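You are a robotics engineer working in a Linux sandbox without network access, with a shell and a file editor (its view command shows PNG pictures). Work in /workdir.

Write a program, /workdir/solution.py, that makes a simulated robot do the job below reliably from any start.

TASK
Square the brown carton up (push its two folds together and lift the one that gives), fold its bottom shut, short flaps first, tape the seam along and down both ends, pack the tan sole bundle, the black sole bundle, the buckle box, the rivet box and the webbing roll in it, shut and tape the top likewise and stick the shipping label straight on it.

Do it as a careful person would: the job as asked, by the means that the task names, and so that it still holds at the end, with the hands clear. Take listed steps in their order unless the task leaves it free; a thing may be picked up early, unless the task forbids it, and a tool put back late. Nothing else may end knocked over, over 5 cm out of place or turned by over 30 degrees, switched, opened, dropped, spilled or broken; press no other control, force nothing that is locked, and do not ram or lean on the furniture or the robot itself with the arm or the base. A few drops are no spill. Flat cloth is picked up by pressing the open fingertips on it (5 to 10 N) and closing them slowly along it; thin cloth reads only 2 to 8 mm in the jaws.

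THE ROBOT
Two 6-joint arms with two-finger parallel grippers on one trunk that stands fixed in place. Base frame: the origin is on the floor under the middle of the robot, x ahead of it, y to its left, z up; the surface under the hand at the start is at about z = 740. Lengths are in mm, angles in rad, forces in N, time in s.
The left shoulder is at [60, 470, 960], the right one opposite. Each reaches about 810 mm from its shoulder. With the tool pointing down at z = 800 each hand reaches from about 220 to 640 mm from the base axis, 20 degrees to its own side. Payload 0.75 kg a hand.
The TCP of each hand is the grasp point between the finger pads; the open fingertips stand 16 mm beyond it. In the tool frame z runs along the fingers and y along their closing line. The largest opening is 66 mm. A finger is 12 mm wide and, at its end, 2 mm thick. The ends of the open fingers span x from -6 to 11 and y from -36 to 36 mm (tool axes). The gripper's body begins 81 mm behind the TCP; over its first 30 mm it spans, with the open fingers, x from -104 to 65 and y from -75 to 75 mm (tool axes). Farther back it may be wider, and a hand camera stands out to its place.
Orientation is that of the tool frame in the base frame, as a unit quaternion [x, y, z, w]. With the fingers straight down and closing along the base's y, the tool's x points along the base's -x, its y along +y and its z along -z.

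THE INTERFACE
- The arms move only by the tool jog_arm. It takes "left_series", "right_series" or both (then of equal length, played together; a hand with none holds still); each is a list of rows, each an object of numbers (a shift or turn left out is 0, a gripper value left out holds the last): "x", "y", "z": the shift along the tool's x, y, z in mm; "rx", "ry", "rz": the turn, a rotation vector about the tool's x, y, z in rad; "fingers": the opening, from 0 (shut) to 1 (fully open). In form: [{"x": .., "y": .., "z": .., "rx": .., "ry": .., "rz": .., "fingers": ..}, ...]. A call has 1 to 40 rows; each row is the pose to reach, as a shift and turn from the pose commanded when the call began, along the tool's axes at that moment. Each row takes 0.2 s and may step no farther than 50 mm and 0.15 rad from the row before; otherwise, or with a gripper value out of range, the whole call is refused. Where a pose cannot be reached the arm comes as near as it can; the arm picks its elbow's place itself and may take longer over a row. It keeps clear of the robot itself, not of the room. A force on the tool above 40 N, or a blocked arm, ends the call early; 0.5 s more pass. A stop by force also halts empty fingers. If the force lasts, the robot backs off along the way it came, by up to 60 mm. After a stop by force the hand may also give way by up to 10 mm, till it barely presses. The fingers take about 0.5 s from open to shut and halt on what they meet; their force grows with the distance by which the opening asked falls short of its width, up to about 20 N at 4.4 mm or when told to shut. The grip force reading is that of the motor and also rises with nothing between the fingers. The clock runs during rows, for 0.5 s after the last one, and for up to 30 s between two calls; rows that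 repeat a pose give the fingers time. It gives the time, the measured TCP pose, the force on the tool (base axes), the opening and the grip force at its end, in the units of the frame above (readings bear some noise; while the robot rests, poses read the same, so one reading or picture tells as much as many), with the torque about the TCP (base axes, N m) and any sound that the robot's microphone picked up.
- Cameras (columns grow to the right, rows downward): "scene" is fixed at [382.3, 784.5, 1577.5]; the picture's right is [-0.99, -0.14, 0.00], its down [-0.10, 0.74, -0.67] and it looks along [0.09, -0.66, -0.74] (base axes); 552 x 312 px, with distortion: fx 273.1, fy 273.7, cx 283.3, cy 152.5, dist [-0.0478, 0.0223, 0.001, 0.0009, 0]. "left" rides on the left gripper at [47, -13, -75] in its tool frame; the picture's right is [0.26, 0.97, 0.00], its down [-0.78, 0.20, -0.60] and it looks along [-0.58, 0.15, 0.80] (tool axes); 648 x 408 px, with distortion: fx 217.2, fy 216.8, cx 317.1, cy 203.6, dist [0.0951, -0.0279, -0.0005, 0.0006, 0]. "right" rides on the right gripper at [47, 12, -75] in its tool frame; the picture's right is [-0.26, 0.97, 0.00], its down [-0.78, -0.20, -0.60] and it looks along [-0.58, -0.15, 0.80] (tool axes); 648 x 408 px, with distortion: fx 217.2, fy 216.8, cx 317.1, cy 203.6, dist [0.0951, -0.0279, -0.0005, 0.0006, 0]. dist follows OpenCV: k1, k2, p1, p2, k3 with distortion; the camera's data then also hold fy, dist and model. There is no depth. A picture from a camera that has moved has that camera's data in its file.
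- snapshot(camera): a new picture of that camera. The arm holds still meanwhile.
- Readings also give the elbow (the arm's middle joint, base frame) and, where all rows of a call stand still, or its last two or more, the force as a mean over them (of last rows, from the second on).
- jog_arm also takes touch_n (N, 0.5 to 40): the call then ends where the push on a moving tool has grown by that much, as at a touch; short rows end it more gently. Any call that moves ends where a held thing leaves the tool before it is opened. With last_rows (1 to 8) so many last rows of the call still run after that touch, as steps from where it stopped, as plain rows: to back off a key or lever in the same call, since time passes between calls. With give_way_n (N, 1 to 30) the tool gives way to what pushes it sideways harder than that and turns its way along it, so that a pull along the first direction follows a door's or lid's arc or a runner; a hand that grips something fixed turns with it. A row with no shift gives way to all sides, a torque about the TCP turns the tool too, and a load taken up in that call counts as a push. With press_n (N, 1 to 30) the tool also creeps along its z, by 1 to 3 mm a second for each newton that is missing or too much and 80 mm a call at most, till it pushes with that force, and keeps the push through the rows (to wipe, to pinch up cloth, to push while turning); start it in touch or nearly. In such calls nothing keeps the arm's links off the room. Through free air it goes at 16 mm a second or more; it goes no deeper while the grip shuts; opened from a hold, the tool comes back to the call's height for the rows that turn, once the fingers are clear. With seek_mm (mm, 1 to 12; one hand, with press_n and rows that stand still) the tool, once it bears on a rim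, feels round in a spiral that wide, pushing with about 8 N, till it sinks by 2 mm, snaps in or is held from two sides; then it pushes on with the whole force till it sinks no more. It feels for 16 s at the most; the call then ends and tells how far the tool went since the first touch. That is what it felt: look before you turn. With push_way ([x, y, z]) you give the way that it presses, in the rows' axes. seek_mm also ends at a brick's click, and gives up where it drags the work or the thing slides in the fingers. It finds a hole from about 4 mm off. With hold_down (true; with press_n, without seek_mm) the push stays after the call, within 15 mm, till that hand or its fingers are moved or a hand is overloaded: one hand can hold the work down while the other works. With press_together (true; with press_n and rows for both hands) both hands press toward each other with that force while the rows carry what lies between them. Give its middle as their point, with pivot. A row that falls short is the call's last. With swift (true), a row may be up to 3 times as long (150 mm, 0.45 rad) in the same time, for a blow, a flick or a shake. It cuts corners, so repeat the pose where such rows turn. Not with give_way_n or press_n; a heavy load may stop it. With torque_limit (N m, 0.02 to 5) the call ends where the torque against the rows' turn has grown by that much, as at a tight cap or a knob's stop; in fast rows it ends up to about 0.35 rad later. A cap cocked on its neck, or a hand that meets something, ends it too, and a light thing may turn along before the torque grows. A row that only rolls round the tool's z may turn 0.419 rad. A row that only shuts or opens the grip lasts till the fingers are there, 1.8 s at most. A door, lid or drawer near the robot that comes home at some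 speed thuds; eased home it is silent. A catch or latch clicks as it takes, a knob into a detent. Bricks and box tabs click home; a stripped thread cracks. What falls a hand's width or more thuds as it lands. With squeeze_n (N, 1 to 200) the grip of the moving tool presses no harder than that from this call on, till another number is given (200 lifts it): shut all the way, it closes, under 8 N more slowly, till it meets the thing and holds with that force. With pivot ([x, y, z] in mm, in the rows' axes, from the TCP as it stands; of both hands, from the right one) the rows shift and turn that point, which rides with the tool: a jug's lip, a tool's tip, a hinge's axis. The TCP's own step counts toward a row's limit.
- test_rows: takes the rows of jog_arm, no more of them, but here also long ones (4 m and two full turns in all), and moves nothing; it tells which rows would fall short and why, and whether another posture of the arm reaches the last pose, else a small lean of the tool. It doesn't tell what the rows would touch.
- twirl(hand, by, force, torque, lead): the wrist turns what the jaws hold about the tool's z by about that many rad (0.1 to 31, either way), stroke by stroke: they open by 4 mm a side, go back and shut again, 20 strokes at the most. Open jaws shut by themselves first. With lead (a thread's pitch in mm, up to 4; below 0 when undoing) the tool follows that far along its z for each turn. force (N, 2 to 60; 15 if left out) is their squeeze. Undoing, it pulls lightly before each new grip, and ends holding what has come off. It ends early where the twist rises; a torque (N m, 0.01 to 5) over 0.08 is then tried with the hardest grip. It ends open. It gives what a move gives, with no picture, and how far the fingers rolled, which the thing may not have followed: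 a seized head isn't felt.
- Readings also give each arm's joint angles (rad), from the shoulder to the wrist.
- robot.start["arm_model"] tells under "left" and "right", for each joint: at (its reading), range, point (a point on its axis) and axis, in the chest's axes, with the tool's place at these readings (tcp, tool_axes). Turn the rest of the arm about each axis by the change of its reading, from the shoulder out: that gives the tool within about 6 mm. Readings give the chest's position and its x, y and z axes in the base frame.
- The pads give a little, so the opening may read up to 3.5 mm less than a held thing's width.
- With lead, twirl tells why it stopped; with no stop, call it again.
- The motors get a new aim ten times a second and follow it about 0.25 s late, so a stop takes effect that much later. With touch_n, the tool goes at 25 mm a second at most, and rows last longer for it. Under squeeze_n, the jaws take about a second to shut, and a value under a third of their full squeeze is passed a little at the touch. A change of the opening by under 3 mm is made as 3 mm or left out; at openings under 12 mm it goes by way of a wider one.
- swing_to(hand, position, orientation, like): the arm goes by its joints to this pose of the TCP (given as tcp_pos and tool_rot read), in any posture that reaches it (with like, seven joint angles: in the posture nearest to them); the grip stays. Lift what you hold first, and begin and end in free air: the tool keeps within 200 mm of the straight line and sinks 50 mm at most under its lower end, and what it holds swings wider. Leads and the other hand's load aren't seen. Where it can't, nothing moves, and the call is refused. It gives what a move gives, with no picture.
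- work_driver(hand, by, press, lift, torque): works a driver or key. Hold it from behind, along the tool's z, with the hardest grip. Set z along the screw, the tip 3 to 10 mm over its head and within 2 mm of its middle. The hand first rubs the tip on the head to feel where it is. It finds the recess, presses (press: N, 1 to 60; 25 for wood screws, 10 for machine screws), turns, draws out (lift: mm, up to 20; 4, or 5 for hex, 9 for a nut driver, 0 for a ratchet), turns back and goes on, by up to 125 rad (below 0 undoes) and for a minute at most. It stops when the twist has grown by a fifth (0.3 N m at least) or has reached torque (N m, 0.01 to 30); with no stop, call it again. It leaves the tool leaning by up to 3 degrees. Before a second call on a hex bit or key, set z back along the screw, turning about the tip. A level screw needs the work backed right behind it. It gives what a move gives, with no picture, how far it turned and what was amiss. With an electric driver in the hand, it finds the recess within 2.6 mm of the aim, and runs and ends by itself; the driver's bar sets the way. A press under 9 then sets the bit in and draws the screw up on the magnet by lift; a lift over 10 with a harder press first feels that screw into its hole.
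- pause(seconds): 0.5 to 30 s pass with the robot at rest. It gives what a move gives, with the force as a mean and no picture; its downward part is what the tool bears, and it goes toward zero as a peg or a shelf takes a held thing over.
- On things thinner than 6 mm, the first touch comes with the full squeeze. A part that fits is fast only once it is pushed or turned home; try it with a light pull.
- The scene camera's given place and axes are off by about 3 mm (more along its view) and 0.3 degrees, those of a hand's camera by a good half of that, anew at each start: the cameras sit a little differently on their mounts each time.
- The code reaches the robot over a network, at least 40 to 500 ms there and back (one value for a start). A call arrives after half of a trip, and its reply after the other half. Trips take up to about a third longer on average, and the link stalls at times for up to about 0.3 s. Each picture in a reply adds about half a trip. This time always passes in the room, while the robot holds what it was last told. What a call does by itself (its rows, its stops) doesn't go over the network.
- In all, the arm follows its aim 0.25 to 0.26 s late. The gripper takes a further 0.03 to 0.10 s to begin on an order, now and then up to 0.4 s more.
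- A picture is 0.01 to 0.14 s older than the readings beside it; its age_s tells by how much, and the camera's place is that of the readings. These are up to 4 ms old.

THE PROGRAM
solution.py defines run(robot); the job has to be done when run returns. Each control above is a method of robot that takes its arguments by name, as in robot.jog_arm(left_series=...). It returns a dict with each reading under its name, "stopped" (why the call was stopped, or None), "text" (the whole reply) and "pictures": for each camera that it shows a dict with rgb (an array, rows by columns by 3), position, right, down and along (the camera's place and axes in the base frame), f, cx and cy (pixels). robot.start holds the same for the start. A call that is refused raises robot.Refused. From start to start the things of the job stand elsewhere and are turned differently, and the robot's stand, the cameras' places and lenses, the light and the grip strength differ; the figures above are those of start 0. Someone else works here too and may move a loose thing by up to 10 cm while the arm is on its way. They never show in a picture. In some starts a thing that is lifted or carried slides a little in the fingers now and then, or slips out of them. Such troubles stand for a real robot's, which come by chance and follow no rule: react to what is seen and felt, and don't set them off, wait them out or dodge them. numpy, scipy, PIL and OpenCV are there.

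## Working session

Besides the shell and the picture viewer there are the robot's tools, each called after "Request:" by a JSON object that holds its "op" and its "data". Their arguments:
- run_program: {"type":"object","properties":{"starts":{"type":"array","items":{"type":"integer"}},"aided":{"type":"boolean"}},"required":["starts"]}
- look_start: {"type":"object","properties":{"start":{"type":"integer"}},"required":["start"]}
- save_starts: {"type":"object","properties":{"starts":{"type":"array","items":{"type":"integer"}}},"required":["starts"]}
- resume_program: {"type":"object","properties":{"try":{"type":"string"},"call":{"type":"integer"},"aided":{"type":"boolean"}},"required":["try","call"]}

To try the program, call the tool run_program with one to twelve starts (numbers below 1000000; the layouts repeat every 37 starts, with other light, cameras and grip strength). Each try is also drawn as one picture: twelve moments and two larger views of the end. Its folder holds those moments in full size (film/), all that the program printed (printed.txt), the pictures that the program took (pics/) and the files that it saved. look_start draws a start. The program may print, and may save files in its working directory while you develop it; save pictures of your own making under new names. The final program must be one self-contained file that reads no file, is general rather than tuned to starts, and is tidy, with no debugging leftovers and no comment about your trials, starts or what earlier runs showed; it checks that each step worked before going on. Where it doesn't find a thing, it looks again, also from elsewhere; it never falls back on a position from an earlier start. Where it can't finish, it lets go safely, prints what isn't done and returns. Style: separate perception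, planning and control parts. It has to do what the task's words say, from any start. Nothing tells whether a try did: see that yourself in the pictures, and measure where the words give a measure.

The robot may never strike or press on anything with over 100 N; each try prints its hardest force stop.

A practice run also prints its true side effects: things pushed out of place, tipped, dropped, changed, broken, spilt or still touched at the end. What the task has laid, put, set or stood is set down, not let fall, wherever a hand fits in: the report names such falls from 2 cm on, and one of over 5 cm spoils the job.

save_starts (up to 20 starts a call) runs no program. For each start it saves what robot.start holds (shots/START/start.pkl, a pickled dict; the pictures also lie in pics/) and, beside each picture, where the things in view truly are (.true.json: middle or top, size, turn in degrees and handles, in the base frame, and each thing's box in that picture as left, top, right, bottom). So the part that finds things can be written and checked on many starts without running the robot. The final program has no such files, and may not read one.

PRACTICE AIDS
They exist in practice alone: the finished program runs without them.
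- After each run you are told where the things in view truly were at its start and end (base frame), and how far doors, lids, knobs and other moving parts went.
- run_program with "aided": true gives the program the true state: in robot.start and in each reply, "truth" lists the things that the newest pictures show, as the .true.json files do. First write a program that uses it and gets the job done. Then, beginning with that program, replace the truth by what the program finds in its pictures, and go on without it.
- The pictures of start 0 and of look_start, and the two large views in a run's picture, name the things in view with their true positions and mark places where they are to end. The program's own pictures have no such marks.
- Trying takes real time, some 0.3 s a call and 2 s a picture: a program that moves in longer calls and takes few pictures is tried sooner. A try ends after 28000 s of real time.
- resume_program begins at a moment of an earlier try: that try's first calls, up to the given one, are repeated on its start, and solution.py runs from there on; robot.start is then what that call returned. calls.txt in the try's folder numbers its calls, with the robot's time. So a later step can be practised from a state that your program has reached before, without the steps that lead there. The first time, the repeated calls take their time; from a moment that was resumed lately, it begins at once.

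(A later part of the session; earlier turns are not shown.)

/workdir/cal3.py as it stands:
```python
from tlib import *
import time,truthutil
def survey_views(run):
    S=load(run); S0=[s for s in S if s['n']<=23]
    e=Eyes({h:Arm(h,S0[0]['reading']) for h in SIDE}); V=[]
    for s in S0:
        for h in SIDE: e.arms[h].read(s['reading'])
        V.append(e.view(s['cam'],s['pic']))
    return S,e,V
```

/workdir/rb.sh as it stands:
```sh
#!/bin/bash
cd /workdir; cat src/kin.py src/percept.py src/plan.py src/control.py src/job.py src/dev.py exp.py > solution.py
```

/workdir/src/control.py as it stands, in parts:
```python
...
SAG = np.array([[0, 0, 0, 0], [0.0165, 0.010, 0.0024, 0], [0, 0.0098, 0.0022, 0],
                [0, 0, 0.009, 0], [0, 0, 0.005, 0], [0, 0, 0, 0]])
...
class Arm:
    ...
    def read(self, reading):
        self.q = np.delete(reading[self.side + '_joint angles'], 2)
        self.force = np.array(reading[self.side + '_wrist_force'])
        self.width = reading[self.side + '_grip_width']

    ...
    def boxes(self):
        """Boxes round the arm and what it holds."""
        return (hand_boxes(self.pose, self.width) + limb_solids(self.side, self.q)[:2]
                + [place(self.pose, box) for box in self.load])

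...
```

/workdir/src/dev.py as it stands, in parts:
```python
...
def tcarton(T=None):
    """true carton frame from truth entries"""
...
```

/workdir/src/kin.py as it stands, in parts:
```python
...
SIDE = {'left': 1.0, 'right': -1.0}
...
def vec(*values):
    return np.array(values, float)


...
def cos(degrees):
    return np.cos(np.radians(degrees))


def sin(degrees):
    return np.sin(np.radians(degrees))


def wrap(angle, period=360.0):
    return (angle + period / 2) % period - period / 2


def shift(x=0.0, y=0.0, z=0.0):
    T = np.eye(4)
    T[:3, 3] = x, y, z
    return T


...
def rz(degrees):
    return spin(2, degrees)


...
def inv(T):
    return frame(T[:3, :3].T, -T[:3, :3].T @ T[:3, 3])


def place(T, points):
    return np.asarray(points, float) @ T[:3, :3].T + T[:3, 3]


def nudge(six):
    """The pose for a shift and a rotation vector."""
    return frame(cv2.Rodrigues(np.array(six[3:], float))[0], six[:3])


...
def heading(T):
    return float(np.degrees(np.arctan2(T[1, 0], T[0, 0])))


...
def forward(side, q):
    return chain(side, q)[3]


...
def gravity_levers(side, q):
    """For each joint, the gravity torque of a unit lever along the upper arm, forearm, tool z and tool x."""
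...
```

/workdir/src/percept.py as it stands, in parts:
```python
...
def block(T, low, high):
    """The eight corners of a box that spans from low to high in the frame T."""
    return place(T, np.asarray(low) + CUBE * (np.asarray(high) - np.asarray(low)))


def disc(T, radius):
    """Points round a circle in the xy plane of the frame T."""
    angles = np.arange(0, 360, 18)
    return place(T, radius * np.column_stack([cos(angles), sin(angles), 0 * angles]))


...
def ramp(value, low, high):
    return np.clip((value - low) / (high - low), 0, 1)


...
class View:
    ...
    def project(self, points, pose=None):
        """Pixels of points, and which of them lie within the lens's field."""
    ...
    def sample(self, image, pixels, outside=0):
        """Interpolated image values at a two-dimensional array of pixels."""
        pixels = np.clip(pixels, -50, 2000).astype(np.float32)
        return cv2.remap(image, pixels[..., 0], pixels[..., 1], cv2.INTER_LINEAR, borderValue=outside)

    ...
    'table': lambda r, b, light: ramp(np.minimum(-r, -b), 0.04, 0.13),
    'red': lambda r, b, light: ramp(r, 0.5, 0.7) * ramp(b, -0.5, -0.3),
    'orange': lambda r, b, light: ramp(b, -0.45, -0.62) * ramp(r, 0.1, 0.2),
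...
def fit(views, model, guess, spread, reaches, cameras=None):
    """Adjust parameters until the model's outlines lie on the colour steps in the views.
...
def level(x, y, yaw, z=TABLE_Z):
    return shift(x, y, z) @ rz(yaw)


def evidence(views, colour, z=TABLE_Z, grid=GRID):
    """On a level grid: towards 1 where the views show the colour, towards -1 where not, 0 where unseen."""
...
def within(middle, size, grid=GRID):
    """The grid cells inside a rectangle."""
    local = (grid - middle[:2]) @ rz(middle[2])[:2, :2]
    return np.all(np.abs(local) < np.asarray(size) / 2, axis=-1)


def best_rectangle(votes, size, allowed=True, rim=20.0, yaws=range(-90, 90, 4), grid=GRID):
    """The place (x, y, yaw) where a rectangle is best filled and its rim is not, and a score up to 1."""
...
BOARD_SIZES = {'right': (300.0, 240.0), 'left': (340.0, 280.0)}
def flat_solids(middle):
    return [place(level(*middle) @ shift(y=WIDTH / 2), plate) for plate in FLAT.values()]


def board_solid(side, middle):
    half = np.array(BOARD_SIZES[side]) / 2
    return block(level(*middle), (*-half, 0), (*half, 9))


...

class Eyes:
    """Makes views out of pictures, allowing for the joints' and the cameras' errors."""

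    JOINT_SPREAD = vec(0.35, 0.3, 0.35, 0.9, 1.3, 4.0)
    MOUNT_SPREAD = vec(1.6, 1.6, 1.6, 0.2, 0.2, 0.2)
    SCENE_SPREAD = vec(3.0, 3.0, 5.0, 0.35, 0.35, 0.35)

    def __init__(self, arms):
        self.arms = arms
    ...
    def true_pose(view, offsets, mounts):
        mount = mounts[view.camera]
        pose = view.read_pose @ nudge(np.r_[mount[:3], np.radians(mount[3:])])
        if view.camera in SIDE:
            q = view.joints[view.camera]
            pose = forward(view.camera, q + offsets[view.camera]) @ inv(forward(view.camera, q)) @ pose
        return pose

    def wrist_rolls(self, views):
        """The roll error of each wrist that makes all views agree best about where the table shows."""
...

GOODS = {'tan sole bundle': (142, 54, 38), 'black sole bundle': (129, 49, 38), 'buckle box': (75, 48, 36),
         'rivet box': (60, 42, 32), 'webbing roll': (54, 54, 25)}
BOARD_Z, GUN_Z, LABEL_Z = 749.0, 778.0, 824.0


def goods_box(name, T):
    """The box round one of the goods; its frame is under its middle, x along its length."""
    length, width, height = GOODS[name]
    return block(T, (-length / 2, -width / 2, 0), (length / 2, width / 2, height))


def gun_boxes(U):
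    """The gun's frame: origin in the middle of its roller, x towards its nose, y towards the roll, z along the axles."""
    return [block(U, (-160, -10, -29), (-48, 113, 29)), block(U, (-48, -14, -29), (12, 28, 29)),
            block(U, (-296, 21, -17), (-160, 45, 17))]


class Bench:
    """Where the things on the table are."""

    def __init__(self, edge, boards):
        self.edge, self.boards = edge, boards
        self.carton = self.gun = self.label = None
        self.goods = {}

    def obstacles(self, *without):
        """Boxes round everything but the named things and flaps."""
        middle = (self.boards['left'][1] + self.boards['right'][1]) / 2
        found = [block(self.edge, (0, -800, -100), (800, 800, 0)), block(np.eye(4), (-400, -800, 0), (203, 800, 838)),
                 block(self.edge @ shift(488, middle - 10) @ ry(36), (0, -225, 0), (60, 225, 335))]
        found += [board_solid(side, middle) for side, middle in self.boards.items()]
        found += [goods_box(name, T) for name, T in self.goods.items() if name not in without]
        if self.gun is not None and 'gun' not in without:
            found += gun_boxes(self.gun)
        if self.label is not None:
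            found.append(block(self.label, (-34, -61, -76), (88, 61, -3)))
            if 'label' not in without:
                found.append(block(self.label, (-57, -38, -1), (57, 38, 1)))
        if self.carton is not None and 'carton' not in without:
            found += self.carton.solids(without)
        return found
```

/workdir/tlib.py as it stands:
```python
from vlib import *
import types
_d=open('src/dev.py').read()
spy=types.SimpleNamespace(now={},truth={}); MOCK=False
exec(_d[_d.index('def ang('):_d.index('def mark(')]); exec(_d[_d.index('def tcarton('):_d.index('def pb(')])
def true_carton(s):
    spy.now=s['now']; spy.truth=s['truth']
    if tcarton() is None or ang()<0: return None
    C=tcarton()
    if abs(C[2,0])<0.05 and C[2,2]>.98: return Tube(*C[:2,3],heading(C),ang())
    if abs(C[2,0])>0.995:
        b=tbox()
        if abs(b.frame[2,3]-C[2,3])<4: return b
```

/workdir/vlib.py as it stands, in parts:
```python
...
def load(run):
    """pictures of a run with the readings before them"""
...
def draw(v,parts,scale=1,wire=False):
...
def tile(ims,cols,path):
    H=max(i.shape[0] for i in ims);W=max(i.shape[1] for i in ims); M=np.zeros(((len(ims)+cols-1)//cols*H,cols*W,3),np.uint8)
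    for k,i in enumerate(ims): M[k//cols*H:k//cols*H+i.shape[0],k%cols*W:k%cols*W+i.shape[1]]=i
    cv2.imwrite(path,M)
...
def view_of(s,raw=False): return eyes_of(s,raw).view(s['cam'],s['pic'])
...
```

View /tmp/a.png

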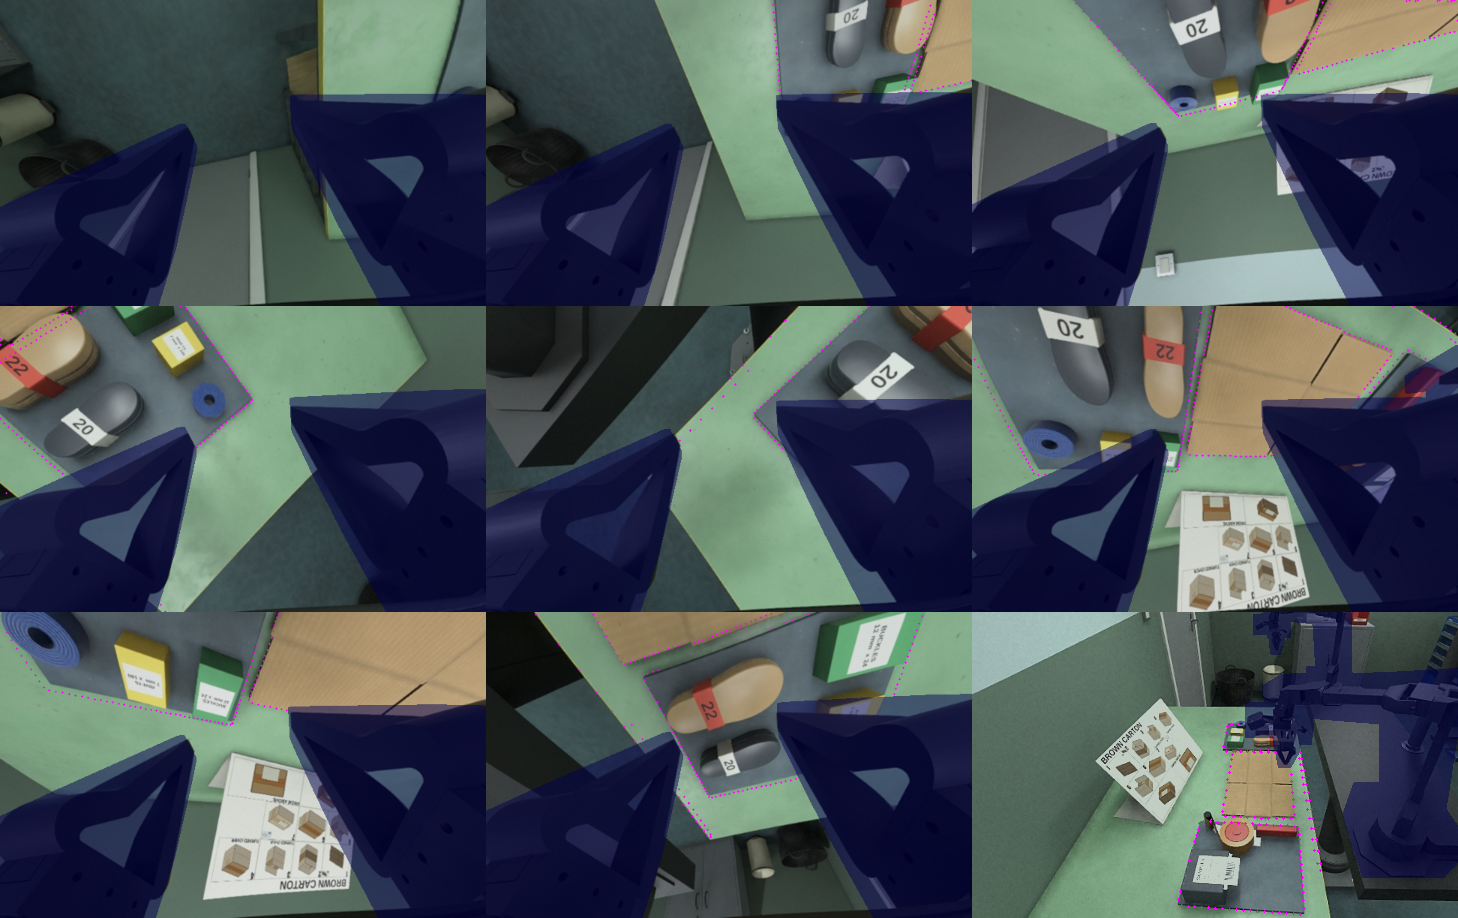

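```bash
cd /workdir; cat > t1.py <<'E'
from cal3 import *
P={'red':('tan sole bundle',[(-17,20),(-17,-20),(-9,0)]),'band':('black sole bundle',[(-15,17),(-15,-17),(-6,0)]),'black':('black sole bundle',[(20,0),(40,0),(-45,0)]),'tan':('tan sole bundle',[(20,0),(40,0),(-45,0)]),
'green':('buckle box',[(-28,0),(28,0),(28,12),(-28,-12)]),'yellow':('rivet box',[(-23,0),(23,0)]),'blue':('webbing roll',[(-18,0),(18,0),(0,18),(0,-18)]),'label':('shipping label',[(-54,0),(53,0),(0,34)]),'board':('sample board',[(0,0),(40,0),(140,110)])}
acc={k:[] for k in P}; ims=[]
for st in (0,3,6,18,22,27,31):
    for s in load(f'072_start{st}'):
        if s['n']<=23: continue
        v=view_of(s)
        if s['n']==27: ims.append(cv2.resize(draw(v,[]),None,fx=.6,fy=.6))
        if s['n']==25 and st in(0,): ims.append(cv2.resize(draw(v,[]),None,fx=.6,fy=.6))
        for k,(n,pts) in P.items():
            t=s['now'].get(n)
            if not t: continue
            F=level(*t['centre'][:2],t['yaw']+90,t['centre'][2]+t['size'][2]/2)
            px,ok=v.project(place(F,[(*q,0) for q in pts]))
            for u in px.round().astype(int):
                if 0<=u[0]<648 and 0<=u[1]<408 and not v.hidden[u[1],u[0]]: acc[k].append([a[u[1],u[0]] for a in (v.r,v.b,v.light)])
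for k,a in acc.items(): print(k,len(a),np.percentile(a,[10,50,90],axis=0).T.round(2).tolist())
tile(ims,4,'/tmp/a.png')
E
python3 t1.py
```

```text
red 41 [[0.53, 0.67, 0.74], [-0.16, -0.12, -0.09], [4.45, 4.65, 4.82]]
band 42 [[-0.03, -0.01, -0.0], [-0.05, -0.03, 0.01], [5.31, 5.45, 5.5]]
black 42 [[-0.08, -0.07, -0.05], [0.02, 0.03, 0.05], [4.48, 4.75, 5.06]]
tan 39 [[0.07, 0.1, 0.13], [-0.25, -0.22, -0.16], [5.03, 5.2, 5.3]]
green 52 [[-0.52, -0.5, -0.47], [-0.35, -0.33, -0.31], [5.08, 5.18, 5.26]]
yellow 28 [[-0.0, 0.07, 0.09], [-0.74, -0.69, -0.62], [5.36, 5.4, 5.46]]
blue 55 [[-0.32, -0.29, -0.24], [0.42, 0.47, 0.49], [4.32, 4.48, 4.63]]
label 34 [[-0.06, -0.02, 0.01], [-0.04, -0.01, 0.02], [5.12, 5.46, 5.55]]
board 47 [[-0.51, -0.13, -0.08], [-0.34, 0.04, 0.05], [4.48, 4.71, 5.16]]
```

View /tmp/a.png

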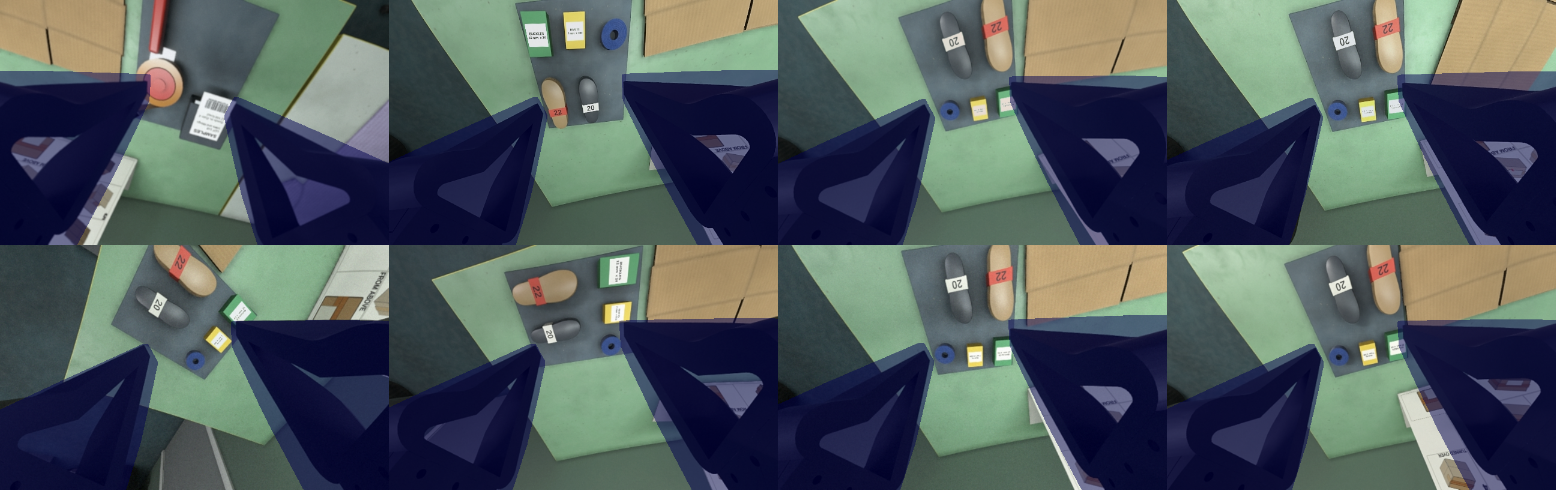

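```bash
cd /workdir; python3 - <<'E'
s=open('src/percept.py').read()
a=s.index("    'red': lambda"); b=s.index("}\n",a)
s=s[:a]+"""    'red': lambda r, b, light: ramp(r, 0.26, 0.4) * ramp(r + b, 0.0, 0.15),
    'orange': lambda r, b, light: ramp(b, -0.42, -0.58) * ramp(r, 0.12, 0.22),
    'green': lambda r, b, light: ramp(r, -0.34, -0.44) * ramp(b, -0.1, -0.2),
    'yellow': lambda r, b, light: ramp(b, -0.4, -0.55) * ramp(r, 0.26, 0.18) * ramp(r, -0.25, -0.15),
    'blue': lambda r, b, light: ramp(b, 0.14, 0.28),
    'white': lambda r, b, light: ramp(light, 4.95, 5.25) * ramp(np.abs(r) + np.abs(b), 0.22, 0.14),
"""+s[b:]
# goods, gun and label before Eyes
a=s.index("GOODS = {"); b=s.index("class Bench:")
s=s[:a]+s[b:]
things='''GOODS = {'tan sole bundle': (142, 54, 38), 'black sole bundle': (129, 49, 38), 'buckle box': (75, 48, 36),
         'rivet box': (60, 42, 32), 'webbing roll': (54, 54, 25)}
BOARD_Z, GUN_Z, LABEL_Z = 749.0, 778.0, 824.0
LABEL_SIZE = (114.0, 76.0)

# What marks each thing out: colour, middle, size on the table and height.  A sole's band lies towards its heel.
MARKS = {'buckle box': ('green', (0, 0), (75, 48), 36), 'rivet box': ('yellow', (0, 0), (60, 42), 32),
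         'webbing roll': ('blue', (0, 0), (54, 54), 25), 'tan sole bundle': ('red', (-17, 0), (22, 47), 38),
         'black sole bundle': ('white', (-15, 0), (22, 43), 38)}


def goods_box(name, T):
    """The box round one of the goods; its frame is under its middle, x along its length."""
    length, width, height = GOODS[name]
    return block(T, (-length / 2, -width / 2, 0), (length / 2, width / 2, height))


def gun_boxes(U):
    """The gun's frame: origin in the middle of its roller, x towards its nose, y towards the roll, z along the axles."""
    return [block(U, (-160, -10, -29), (-48, 113, 29)), block(U, (-48, -14, -29), (12, 28, 29)),
            block(U, (-296, 21, -17), (-160, 45, 17))]


def looks_of(name, T):
    """The coloured parts of one of the goods, the gun or the label."""
    if name == 'gun':
        return [('red', [disc(T @ shift(-107, 60, 25), 35.7)]), ('red', [block(T, (-293, 23, -16.5), (-166, 43, 16.5))])]
    if name == 'label':
        return [('white', [block(T, (*np.divide(LABEL_SIZE, -2), -0.1), (*np.divide(LABEL_SIZE, 2), 0))])]
    colour, middle, (length, width), height = MARKS[name]
    if length == width:
        return [(colour, [disc(T @ shift(z=z), width / 2) for z in (2, height)])]
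    return [(colour, [block(T @ shift(*middle), (-length / 2, -width / 2, 1), (length / 2, width / 2, height))])]


def moved_by(T, change):
    """A pose shifted and turned on the table."""
    return shift(*change[:2]) @ T @ rz(change[2])


def patch(middle, half, cell):
    return np.dstack(np.meshgrid(*[np.arange(m - half, m + half, cell) for m in middle[:2]], indexing='ij'))


def end_contrast(views, name, T):
    """How much of an edge the pictures show round both ends of a sole."""
    length, width, height = GOODS[name]
    angles = np.arange(-60, 61, 15)
    way = np.column_stack([cos(angles), sin(angles), 0 * angles])
    way = np.concatenate([way, -way])
    rim = way * (0.4 * width) + np.sign(way[:, :1]) * vec(length / 2 - 0.4 * width, 0, 0) + vec(0, 0, height)
    found = []
    for view in views:
        pixels = view.project(place(T, rim[:, None] + way[:, None] * np.arange(-6, 7, 2.0)[:, None]).reshape(-1, 3))[0]
        pixels = pixels.reshape(len(rim), -1, 2)
        strips = np.dstack([view.sample(image, pixels) for image in (view.light, 4 * view.r, 2 * view.b)])
        steps = np.linalg.norm(strips[:, 2:] - strips[:, :-2], axis=2).max(axis=1)
        found += list(np.minimum(steps, 0.3)[~view.sample(view.hidden, pixels, 1).any(axis=1)])
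    return np.mean(found) if found else 0.0


def search_goods(views, names, middle, taken=()):
    """Rough poses of those of the named goods that show within reach of a place, leaving out the `taken` boxes."""
    grid, found = patch(middle, 290, 2.5), {}
    free = np.ones(grid.shape[:2], bool)
    for box in taken:
        free &= ~within(np.r_[box[:, :2].mean(axis=0), 0], np.ptp(box[:, :2], axis=0), grid)
    for name, (colour, offset, size, height) in MARKS.items():
        if name in names:
            votes = evidence(views, colour, BOARD_Z + height, grid)
            if size[0] > 50:
                votes = cv2.morphologyEx(votes, cv2.MORPH_CLOSE, cv2.getStructuringElement(cv2.MORPH_ELLIPSE, (15, 15)))
            spot, score = best_rectangle(votes, size, free, 10, range(-90, 90, 6) if size[0] != size[1] else (0,), grid)
            if score > 0.3:
                ways = [level(*spot, BOARD_Z) @ rz(turn) @ shift(*np.negative(offset)) for turn in (0, 180)]
                found[name] = max(ways, key=lambda T: end_contrast(views, name, T)) if any(offset) else ways[0]
                free &= ~within(spot, np.add(size, 24), grid)
    return found


def search_gun(views, middle):
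    """The gun's rough pose, from its round hub and its long handle, or None."""
    grid = patch(middle, 330, 4.0)
    hub, score = best_rectangle(evidence(views, 'red', GUN_Z + 25, grid), (62, 62), True, 14, (0, 30, 60), grid)
    votes = evidence(views, 'red', GUN_Z + 14, grid)

    def handle(yaw):
        T = level(*hub[:2], yaw, GUN_Z) @ shift(107, -60)
        return votes[within(np.r_[place(T, (-230, 33, 0))[:2], yaw], (120, 20), grid)].mean(), T

    filled, T = max((handle(yaw) for yaw in range(-180, 180, 3)), key=lambda found: found[0])
    return T if min(score, filled) > 0.2 else None


def search_label(views, middle):
    """The label's rough pose on its feeder, x pointing away from the robot, or None."""
    grid = patch(middle, 200, 4.0)
    votes = cv2.morphologyEx(evidence(views, 'white', LABEL_Z, grid), cv2.MORPH_CLOSE, np.ones((7, 7)))
    spot, score = best_rectangle(votes, LABEL_SIZE, within(middle, BOARD_SIZES['left'], grid), 12, range(-90, 90, 3), grid)
    return level(*spot, LABEL_Z) if score > 0.3 else None


def refine(views, name, T, reaches=(10, 6, 3, 3)):
    """The pose of one of the goods, the gun or the label near a guess, or None if it is not there."""
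    change, tally = fit(views, lambda change: looks_of(name, moved_by(T, change)), np.zeros(3), vec(8, 8, 6), reaches)
    looked, agreed = tally.sum(axis=(0, 1))
    return moved_by(T, change) if agreed >= max(6, 0.3 * looked) else None


'''
s=s.replace("class Eyes:",things+"class Eyes:")
open('src/percept.py','w').write(s)
E
cat >> cal3.py <<'E'
def truth_things(T):
    D={n:level(*T[n]['centre'][:2],T[n]['yaw']+90,749) for n in GOODS}
    t=T['red tape gun']; D['gun']=level(*t['centre'][:2],t['yaw'],778)@shift(141,-50,0)
    t=T['shipping label']; D['label']=level(*t['centre'][:2],t['yaw']+90,824); return D
def err(A,B,per=360):
    return None if A is None else np.r_[(A-B)[:2,3],wrap(heading(A)-heading(B),per)].round(1).tolist()
def true_cal(e,V,T):
    """offsets with the things at their true places"""
    D=truth_things(T); spy.now=T; C=tcarton(T); flat=np.r_[place(C,(0,-80,0))[:2],heading(C)]
    B={h:np.r_[T[n]['centre'][:2],T[n]['yaw']+90] for h,n in (('right','sample board'),('left','tape and label board'))}
    parts=[('board',flat_solids(flat))]+[('board',[board_solid(h,B[h])]) for h in B]+[q for n in D for q in looks_of(n,D[n])]
    r=e.wrist_rolls(V)
    er=lambda p:({'left':np.radians(p[:6]),'right':np.radians(p[6:12])},{'left':p[12:18],'right':p[18:24],'scene':p[24:]})
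    p,t=fit(V,lambda p:parts,np.r_[np.degrees(np.r_[r['left'],r['right']]),np.zeros(18)],np.r_[e.JOINT_SPREAD*1.5,e.JOINT_SPREAD*1.5,e.MOUNT_SPREAD,e.MOUNT_SPREAD,e.SCENE_SPREAD],(20,14,8,6,4,3,3),lambda p:[e.true_pose(v,*er(p)) for v in V])
    return p,t,parts
E
cat > t1.py <<'E'
from cal3 import *
out={}
for st in (0,3,6,14,18,22,27,31):
    S,e,V=survey_views(f'072_start{st}'); t0=time.time(); p,t,parts=true_cal(e,V,S[-1]['truth']); out[st]=p
    print(st,p[:6],p[6:12],p[12:15],p[18:21],p[24:],(t[:,:,1].sum(0)/(t[:,:,0].sum(0)+1)*100).round().astype(int),round(time.time()-t0))
    if st==14: tile([cv2.resize(draw(v,parts),None,fx=.75,fy=.75) for v in V if v.camera=='right'][2:],3,'/tmp/a.png')
pickle.dump(out,open('truecal.pkl','wb'))
E
python3 t1.py
```

```text
0 [ 0.2  0.3 -0.6 -0.7  1.7  1.2] [-0.2 -0.1 -0.1  1.   0.2 -2.6] [-0.6 -1.5  1.7] [ 0.3  0.2 -0.8] [ 0.4  0.9  3.   0.2 -0.  -0.3] [70 72 81 42 34 70 75 59 48 71 86] 9
3 [ 0.6  0.7 -1.2 -3.8  2.8 -3. ] [ 0.7 -0.2  0.3 -1.9 -1.3 -3.3] [ 0.2  0.6 -0.5] [ 0.4 -2.  -0.5] [-0.9  1.9  4.  -0.2 -0.2 -0.1] [60 79 44 57 44 80 81 58 32 61 48] 8
6 [-0.3  0.4 -0.3  0.6  0.4 -2.6] [ 1.  -0.   0.1 -2.4 -0.4  5.1] [-0.9 -0.1 -2. ] [-0.4 -1.8 -0.8] [ 0.5 -0.7  5.6 -0.1 -0.1 -0.1] [82 82 65 66 39 78 73 72 34 72 94] 8
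14 [ 0.1  0.6 -0.3  0.3 -0.8 -0.7] [ 1.3  0.3 -0.8 -4.6  0.8  3.2] [0.  1.7 1.6] [ 0.5  1.1 -4.2] [ 0.4  0.1 10.9  0.1 -0.1 -0.3] [56 50 78 42 27 62 65 62 54 66 78] 8
18 [-1.   0.1  0.4  3.4 -1.3  0.2] [ 0.2  0.   0.2 -1.1 -0.5 -1.4] [ 2.  -0.2 -2.6] [0.9 1.8 1.2] [ 0.6  0.5  3.5 -0.   0.2  0.1] [63 62 71 50 28 58 70 77 51 62 90] 8
22 [-0.7  0.2 -0.5  2.   0.5  1.3] [ 0.8  0.5 -0.3 -2.6 -0.1  3.5] [-0.6 -1.7 -2.4] [ 0.   1.3 -0.1] [-3.2  3.   3.9 -0.1  0.1  0.3] [81 80 80 40 35 68 63 55 48 87 93] 9
27 [ 0.2  0.5 -0.2 -1.1 -0.1  2.2] [ 0.   0.4 -0.6 -0.   0.9 -2.7] [-1.2  0.2  1.2] [ 0.5 -1.  -1.5] [-1.4  1.7  4.3 -0.1 -0.   0.1] [75 78 78 63 33 76 77 81 56 67 90] 8
31 [ 1.4  0.   0.3 -3.9 -1.1  1.6] [-0.7 -0.1  0.3  3.5 -1.3  0.1] [-1.6 -0.9 -3.4] [-3.7  0.1 -1.5] [ 0.1 -0.5  4.3 -0.1  0.1  0. ] [55 55 51 56 37 57 64 49 33 35 85] 8
```

View /tmp/a.png

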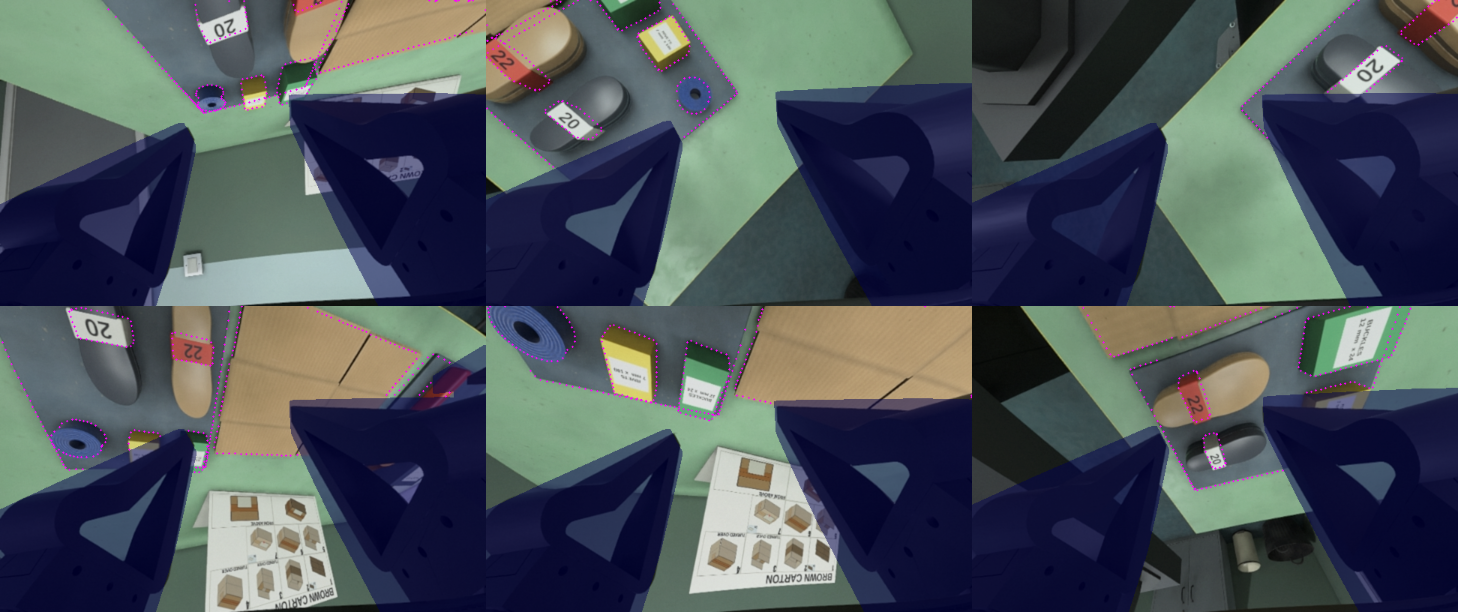

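```bash
cd /workdir; cat > t1.py <<'E'
from cal3 import *
np.set_printoptions(precision=2)
cal=pickle.load(open('truecal.pkl','rb'))
for st in (14,31):
    log=pickle.load(open(f'runs/072_start{st}/log.pkl','rb'))
    print(st,[ (e['n'],e['name'][:3],round(e['reply'].get('t',-1),2),[c[0]+str(p.get('age_s')) for c,p in e['reply']['cams'].items()],e['reply'].get('right_tcp_pos')) for e in log[1:9]])
    S,e,V=survey_views(f'072_start{st}'); p,t,parts=true_cal(e,V,S[-1]['truth'])
    for v in V:
        if v.camera=='scene': continue
        P=v.pose
        q,tl=fit([v],lambda p:parts,np.zeros(6),vec(4,4,4,1.5,1.5,1.5),(12,8,5,3,3),lambda p:[P@nudge(np.r_[p[:3],np.radians(p[3:])])])
        print(v.camera[0],q,tl.sum((0,1)),np.degrees(v.joints[v.camera]).round())
print(log[2]['reply'].keys(), log[2]['reply']['cams'])
E
python3 t1.py
```

```text
14 [(1, 'jog', 2.5, [], [380.1, -400.0, 1073.8]), (2, 'sna', -1, ['l0.117'], None), (3, 'sna', -1, ['r0.116'], None), (4, 'sna', -1, ['s0.109'], None), (5, 'jog', 5.9, [], [339.5, -229.6, 902.3]), (6, 'sna', -1, ['l0.12'], None), (7, 'sna', -1, ['r0.11'], None), (8, 'jog', 11.6, [], [490.2, -354.0, 962.0])]
r [ 0.    0.01 -0.   -0.01  0.01  0.01] [5. 0.] [-34.   2.  89.  -0.  91. -34.]
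l [ 2.28 -0.89 -0.85 -0.24 -0.37 -0.27] [195. 158.] [35.  5. 98.  0. 78. 35.]
l [ 0.87 -0.64  0.22 -0.09 -0.01 -0.17] [202. 143.] [12. -6. 94. -0. 92. 12.]
r [ 2.7  -0.27  0.75  0.19  0.04  0.39] [115.  65.] [12. -6. 94.  0. 92. 12.]
l [ 0.7  -1.3  -2.72 -0.06 -0.26 -0.11] [218. 143.] [40. 19. 85. 17. 64.  6.]
r [ 0.81 -1.91 -2.57 -0.29  0.13 -0.72] [246. 149.] [ 58.   1. 132. -58.  39. 102.]
l [-0.48  0.43 -0.76  0.14  0.01  0.11] [104.  64.] [41. 32. 76. -4. 53. 13.]
r [-2.5  -1.5   0.59 -0.32 -0.11  0.43] [232. 146.] [  9.   0. 118.  31.  27.  99.]
l [ 0.29  1.31  1.08  0.16 -0.1   0.02] [192. 164.] [ 47.  32.  74.   0.  74. 137.]
r [ 2.01 -2.21 -0.69 -0.46  0.16  0.08] [95. 75.] [  7.  21. 103.  23.  90.  30.]
l [-0.41  2.55 -1.32  0.32 -0.03 -0.17] [297. 188.] [ 58.   1. 132. -58.  39. 102.]
r [ 2.51 -0.6   3.05 -0.01 -0.65  0.03] [280. 197.] [40. 19. 85. 17. 64.  6.]
l [-0.53  1.97  1.56 -0.21 -0.57 -0.06] [157. 117.] [  9.   0. 119.  31.  26.  98.]
r [ 0.73 -1.89  0.2  -0.34 -0.09 -0.27] [203. 150.] [41. 32. 75. -5. 53. 13.]
l [ 0.89 -0.22  1.    0.09 -0.15 -0.4 ] [153. 115.] [  7.  21. 102.  23.  91.  31.]
r [-1.93 -3.82 -0.33 -0.81  0.48  0.34] [224. 149.] [ 47.  32.  74.  -0.  74. 137.]
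31 [(1, 'jog', 3.5, [], [379.6, -398.8, 1074.3]), (2, 'sna', -1, ['l0.101'], None), (3, 'sna', -1, ['r0.089'], None), (4, 'sna', -1, ['s0.084'], None), (5, 'jog', 6.5, [], [339.7, -228.9, 901.2]), (6, 'sna', -1, ['l0.092'], None), (7, 'sna', -1, ['r0.08'], None), (8, 'jog', 11.9, [], [490.8, -356.5, 961.9])]
r [ 0.31 -1.21  0.25 -0.16 -0.12 -0.06] [222. 145.] [17.  6. 86. -0. 89. 16.]
l [-2.38 -2.27  0.34 -0.51  0.35 -0.04] [216. 152.] [58. 47. 37.  0. 98. 58.]
l [-1.61 -0.06  1.98  0.1   0.2  -0.29] [177. 116.] [12. -6. 94. -0. 92. 12.]
r [-2.64  0.5  -1.55 -0.04  0.47  0.02] [250. 169.] [12. -6. 94.  0. 92. 12.]
l [ 0.58  1.52  0.38  0.12  0.28 -0.23] [192.  91.] [40. 19. 85. 17. 64.  6.]
r [-0.84  0.21 -1.14 -0.09  0.04  0.22] [277. 149.] [ 58.   1. 132. -59.  39. 103.]
l [ 0.04  0.04 -0.33  0.05  0.15  0.09] [60. 45.] [41. 32. 76. -5. 53. 13.]
r [ 0.52  2.36  1.75 -0.62  0.99 -0.02] [180. 141.] [  9.   0. 119.  31.  26.  98.]
l [ 1.33 -2.15 -0.37 -0.35 -0.01 -0.11] [180. 129.] [ 47.  32.  74.   0.  75. 136.]
r [-1.43  0.29  1.63 -0.19  0.06  0.36] [194. 105.] [  7.  21. 102.  23.  91.  30.]
l [-3.11  1.51 -2.76  0.16  0.09 -0.  ] [186. 124.] [ 58.   1. 132. -58.  40. 103.]
r [-0.87  0.42 -4.5  -0.18  0.59  0.46] [201. 155.] [40. 19. 85. 17. 64.  6.]
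l [ 4.62  2.56 -0.95  0.15 -0.57 -0.51] [250. 146.] [  9.   0. 119.  30.  26.  99.]
r [ 0.75  0.87 -2.1  -0.07  0.23  0.08] [65. 54.] [41. 32. 75. -5. 53. 13.]
l [-1.25 -3.22 -1.63 -0.54  0.22 -0.59] [191. 127.] [  7.  21. 103.  23.  90.  30.]
r [ 0.2   2.7   2.25  0.15  0.19 -0.15] [196. 110.] [ 47.  32.  74.   0.  74. 136.]
dict_keys(['stopped', 'text', 'taken', 'truth', 'cams']) {'left': {'position': array([ 332. ,  387.5, 1151.8]), 'right': array([-0.25,  0.97,  0.  ]), 'down': array([0.78, 0.2 , 0.6 ]), 'along': array([ 0.58,  0.15, -0.8 ]), 'f': 217.2, 'cx': 317.1, 'cy': 203.6, 'fy': 216.8, 'dist': array([ 0.1 , -0.03, -0.  ,  0.  ,  0.  ]), 'model': 'radial', 'age_s': 0.101}}
```

```bash
cd /workdir; cat > t1.py <<'E'
from cal3 import *
np.set_printoptions(precision=2)
cal=pickle.load(open('truecal.pkl','rb'))
for st in (14,31,3,22):
    S,e,V=survey_views(f'072_start{st}'); p0,t,parts=true_cal(e,V,S[-1]['truth'])
    H=[(v,s) for v,s in zip(V,S) if v.camera!='scene']
    M={h:[inv(forward(h,v.joints[h]))@v.read_pose for v,s in H if v.camera==h] for h in SIDE}
    print(st,'moved since reading',[np.linalg.norm((m-M[h][0])[:3,3]).round(1).item() for h in SIDE for m in M[h]])
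    V=[v for v,s in H]
    for v,s in H:
        h=v.camera; q=v.joints[h]; g=(SAG*gravity_levers(h,q)).sum(1)
        way=s['arms'][h]['way'] if s['arms'] else np.zeros(6)
        v.f={'flex':g/0.01,'way':way,'gain':q-vec(.6,.2,1.6,0,1.2,.6),'sign':np.tanh(g/0.0005)}
    for name in ('none','flex','way','gain','sign'):
        def cams(p):
            return [e.true_pose(v,{v.camera:np.radians(p[6*k:6*k+6]+(p[24+6*k:30+6*k]*v.f[name] if name!='none' else 0))},{v.camera:p[12+6*k:18+6*k]}) for v in V for k in [int(v.camera=='right')]]
        p,t=fit(V,lambda p:parts,np.r_[p0[:24],np.zeros(12)],np.r_[e.JOINT_SPREAD*3,e.JOINT_SPREAD*3,e.MOUNT_SPREAD,e.MOUNT_SPREAD,np.ones(12)*.7],(12,8,6,4,3,3),cams)
        print(' ',name,t.sum((0,1)),p[24:])
E
python3 t1.py
```

```text
14 moved since reading [0.0, 0.3, 1.5, 0.4, 0.7, 0.8, 0.6, 1.2, 0.0, 0.4, 0.5, 2.0, 1.5, 0.9, 1.2, 2.1]
  none [2883. 1657.] [0. 0. 0. 0. 0. 0. 0. 0. 0. 0. 0. 0.]
  flex [2918. 1692.] [ 0.    0.22 -0.19 -0.21  0.27  0.    0.   -0.2  -0.15 -0.65 -0.07  0.  ]
  way [2889. 1817.] [ 0.21 -0.09 -0.19  0.03 -0.16 -0.12 -0.    0.18  0.21 -0.06 -0.   -0.31]
  gain [2947. 1866.] [ 0.52  0.32 -0.12 -0.14 -0.27  0.05 -0.71 -0.24 -0.02  0.62  0.08 -0.15]
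  sign [2903. 1714.] [ 0.    0.01 -0.02 -0.1   0.07  0.    0.    0.27 -0.02 -0.27 -0.28  0.  ]
31 moved since reading [0.0, 0.4, 0.5, 0.3, 0.5, 0.5, 0.8, 0.5, 0.0, 0.5, 0.3, 1.0, 0.2, 0.6, 1.0, 1.1]
  none [3060. 1620.] [0. 0. 0. 0. 0. 0. 0. 0. 0. 0. 0. 0.]
  flex [3075. 1644.] [ 0.   -0.14  0.64 -0.21 -0.33  0.    0.    0.09 -0.24 -0.41  0.06  0.  ]
  way [3044. 1750.] [-0.12  0.06 -0.09 -0.04  0.07  0.17  0.01 -0.21 -0.06 -0.16 -0.07 -0.08]
  gain [3062. 1682.] [-0.01 -0.54 -0.16  0.01 -0.04 -0.02  0.91  0.55  0.16 -0.22  0.05  0.11]
  sign [3040. 1616.] [ 0.   -0.03  0.04  0.08 -0.02  0.    0.   -0.21  0.23 -0.25 -0.12  0.  ]
3 moved since reading [0.0, 0.7, 0.8, 1.1, 0.8, 0.4, 0.4, 0.7, 0.0, 0.2, 0.5, 2.4, 1.8, 0.8, 0.6, 2.1]
  none [3109. 1840.] [0. 0. 0. 0. 0. 0. 0. 0. 0. 0. 0. 0.]
  flex [3130. 1933.] [ 0.   -0.17  0.06 -0.23  0.    0.    0.    0.23 -0.07  0.23 -0.38  0.  ]
  way [3091. 1883.] [-0.22  0.15  0.32 -0.09  0.06  0.34  0.02 -0.09 -0.06  0.07  0.02 -0.05]
  gain [3121. 2086.] [-0.98 -1.03 -0.52  0.11 -0.45  0.26 -0.07  0.41  0.01 -0.14  0.13 -0.14]
  sign [3130. 1880.] [ 0.    0.21 -0.04  0.07  0.01  0.    0.    0.11 -0.09  0.11 -0.07  0.  ]
22 moved since reading [0.0, 0.5, 1.4, 0.6, 1.2, 0.8, 0.6, 0.5, 0.0, 1.0, 0.5, 0.7, 0.7, 1.4, 0.5, 1.1]
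  none [3220. 2338.] [0. 0. 0. 0. 0. 0. 0. 0. 0. 0. 0. 0.]
  flex [3220. 2375.] [ 0.    0.08  0.01  0.03 -0.25  0.    0.    0.05 -0.3   0.15 -0.67  0.  ]
  way [3220. 2334.] [ 0.06  0.13  0.06 -0.01  0.03 -0.03 -0.02  0.02  0.01  0.09  0.06 -0.15]
  gain [3236. 2342.] [-0.    0.32 -0.03  0.04  0.05  0.1  -0.22  0.73  0.44  0.22  0.5   0.02]
  sign [3226. 2397.] [ 0.    0.03 -0.02  0.01 -0.03  0.    0.    0.09 -0.04  0.03 -0.2   0.  ]
```

```bash
cd /workdir; cat cal1.py cal2.py | head -70; ls runs/072_start14/pics | head -8; cat runs/072_start14/pics/002_left.json | tr -d ' \n' | head -c 900
```

```text
from vlib import *
import time
run=sys.argv[1]; S=load(run); T=S[-1]['truth']
def flat(t,z=740): return shift(t['centre'][0],t['centre'][1],z)@rz(t['yaw'])
B1=flat(T['sample board']); B2=flat(T['tape and label board'])
c=(np.array(T['brown carton front bottom flap']['centre'])+T['brown carton front top flap']['centre'])/2
C=shift(c[0],c[1],740)@rz(T['brown carton inside']['yaw']+90)
pl=list(carton_plates(2).values())
parts=[('board',[block(B1,(-120,-150,0),(120,150,9))]),('board',[block(B2,(-140,-170,0),(140,170,9))]),('card',[place(C,s) for s in pl])]
ims=[];out=[]
for s in S:
    v=mkview(s); P0=v.pose.copy(); h=s['cam']
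    Tt=forward(h,s['q'][h]) if h!='scene' else P0
    mount=inv(Tt)@P0
    def cams(p): return [shift(*p[:3])@frame(nudge(np.r_[0,0,0,np.radians(p[3:])])[:3,:3]@Tt[:3,:3],Tt[:3,3])@mount]
    t0=time.time()
    p,t=fit([v],lambda p:parts,np.zeros(6),vec(10,10,10,4,4,4),(30,24,16,10,6,4,3),cams)
    print(s['n'],h[0],p,t[0].ravel().astype(int),np.round(s['q'][h],1) if h!='scene' else '')
    out.append(dict(s,pic=None,p=p,t=t[0],pose=v.pose,read=P0))
    ims.append(draw(v,parts))
pickle.dump(out,open(f'v/cal_{run}.pkl','wb'))
tile([ims[k] for k in (0,1,2,5,12,30)],2,'v/a.png')
from vlib import *
exec(open('src/control.py').read())
run=sys.argv[1]; S=load(run); T=S[-1]['truth']
def flat(t,z=740): return shift(t['centre'][0],t['centre'][1],z)@rz(t['yaw'])
B1=flat(T['sample board']); B2=flat(T['tape and label board'])
c=(np.array(T['brown carton front bottom flap']['centre'])+T['brown carton front top flap']['centre'])/2
C=shift(c[0],c[1],740)@rz(T['brown carton inside']['yaw']+90)
pl=list(carton_plates(2).values())
def mv(p): return shift(p[0],p[1])@rz(p[2])
def model(p):
    Cc=C@mv(p[6:9])@np.diag([1+p[9]/131,1+p[10]/190,1,1])
    return [('board',[block(B1@mv(p[0:3]),(-120-p[11],-150-p[11],0),(120+p[11],150+p[11],9))]),('board',[block(B2@mv(p[3:6]),(-140-p[11],-170-p[11],0),(140+p[11],170+p[11],9))]),('board',[place(Cc,s) for s in pl])]
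S=[s for s in S if s['cam']!='scene']; V=[mkview(s) for s in S]
for s,v in zip(S,V):
    h=s['cam']; q=s['q'][h]; s['mount']=inv(forward(h,q))@v.pose; s['sag']=(SAG*gravity_levers(h,q)).sum(1)
    s['way']=s['arms'][h]['way'] if s['arms'] else np.zeros(6)
print('mount',as_six(S[2]['mount'])[:3],as_six(S[5]['mount'])[:3],as_six(S[0]['mount'])[:3])
def cams(p):
    out=[]
    for s in S:
        h=s['cam']; a=p[12:36] if h=='left' else p[36:60]
        dq=np.radians(a[:6])+a[12:18]*s['sag']+np.radians(a[18:24])*np.tanh(s['sag']/np.array([1,.002,.002,.001,.001,1]))
        out.append(forward(h,s['q'][h]+dq)@s['mount']@nudge(np.r_[a[6:9],np.radians(a[9:12])]))
    return out
for name,k1,k2 in (('offsets',1e-5,1e-5),('flex',1,1e-5),('play',1e-5,1)):
    arm=np.r_[[1,1,1,1,1,5],[1.5]*3,[.2]*3,[k1]*6,[k2]*6]
    p,t=fit(V,model,np.zeros(60),np.r_[[.4,.4,.3]*3,2,2,1,arm,arm],(24,12,6,3,3),cams)
    np.set_printoptions(precision=2)
    print(name,t.sum(0).ravel(),p[:12])
    for a in (p[12:36],p[36:]): print('  off',a[:6],'mount',a[6:12],'flex',a[12:18],'play',a[18:])
    P=cams(p); e=[]
    for s,v,P0 in zip(S,V,P):
        Tt=P0@inv(s['mount']); parts=model(p)
        pp,tt=fit([v],lambda _:parts,np.zeros(6),vec(3,3,3,1,1,1),(4,3),lambda x:[shift(*x[:3])@frame(nudge(np.r_[0,0,0,np.radians(x[3:])])[:3,:3]@Tt[:3,:3],Tt[:3,3])@s['mount']])
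        e.append(pp)
    print('  resid',np.std(e,0))
000_left.json
000_left.png
000_right.json
000_right.png
000_scene.json
000_scene.png
002_left.json
002_left.png
{"position":[333.5,388.1,1151.7],"right":[-0.2601,0.9656,0.0027],"down":[0.777,0.2077,0.5942],"along":[0.5732,0.1566,-0.8043],"f":217.2,"cx":317.1,"cy":203.6,"fy":216.8,"dist":[0.0951,-0.0279,-0.0005,0.0006,0],"model":"radial","age_s":0.117}
```

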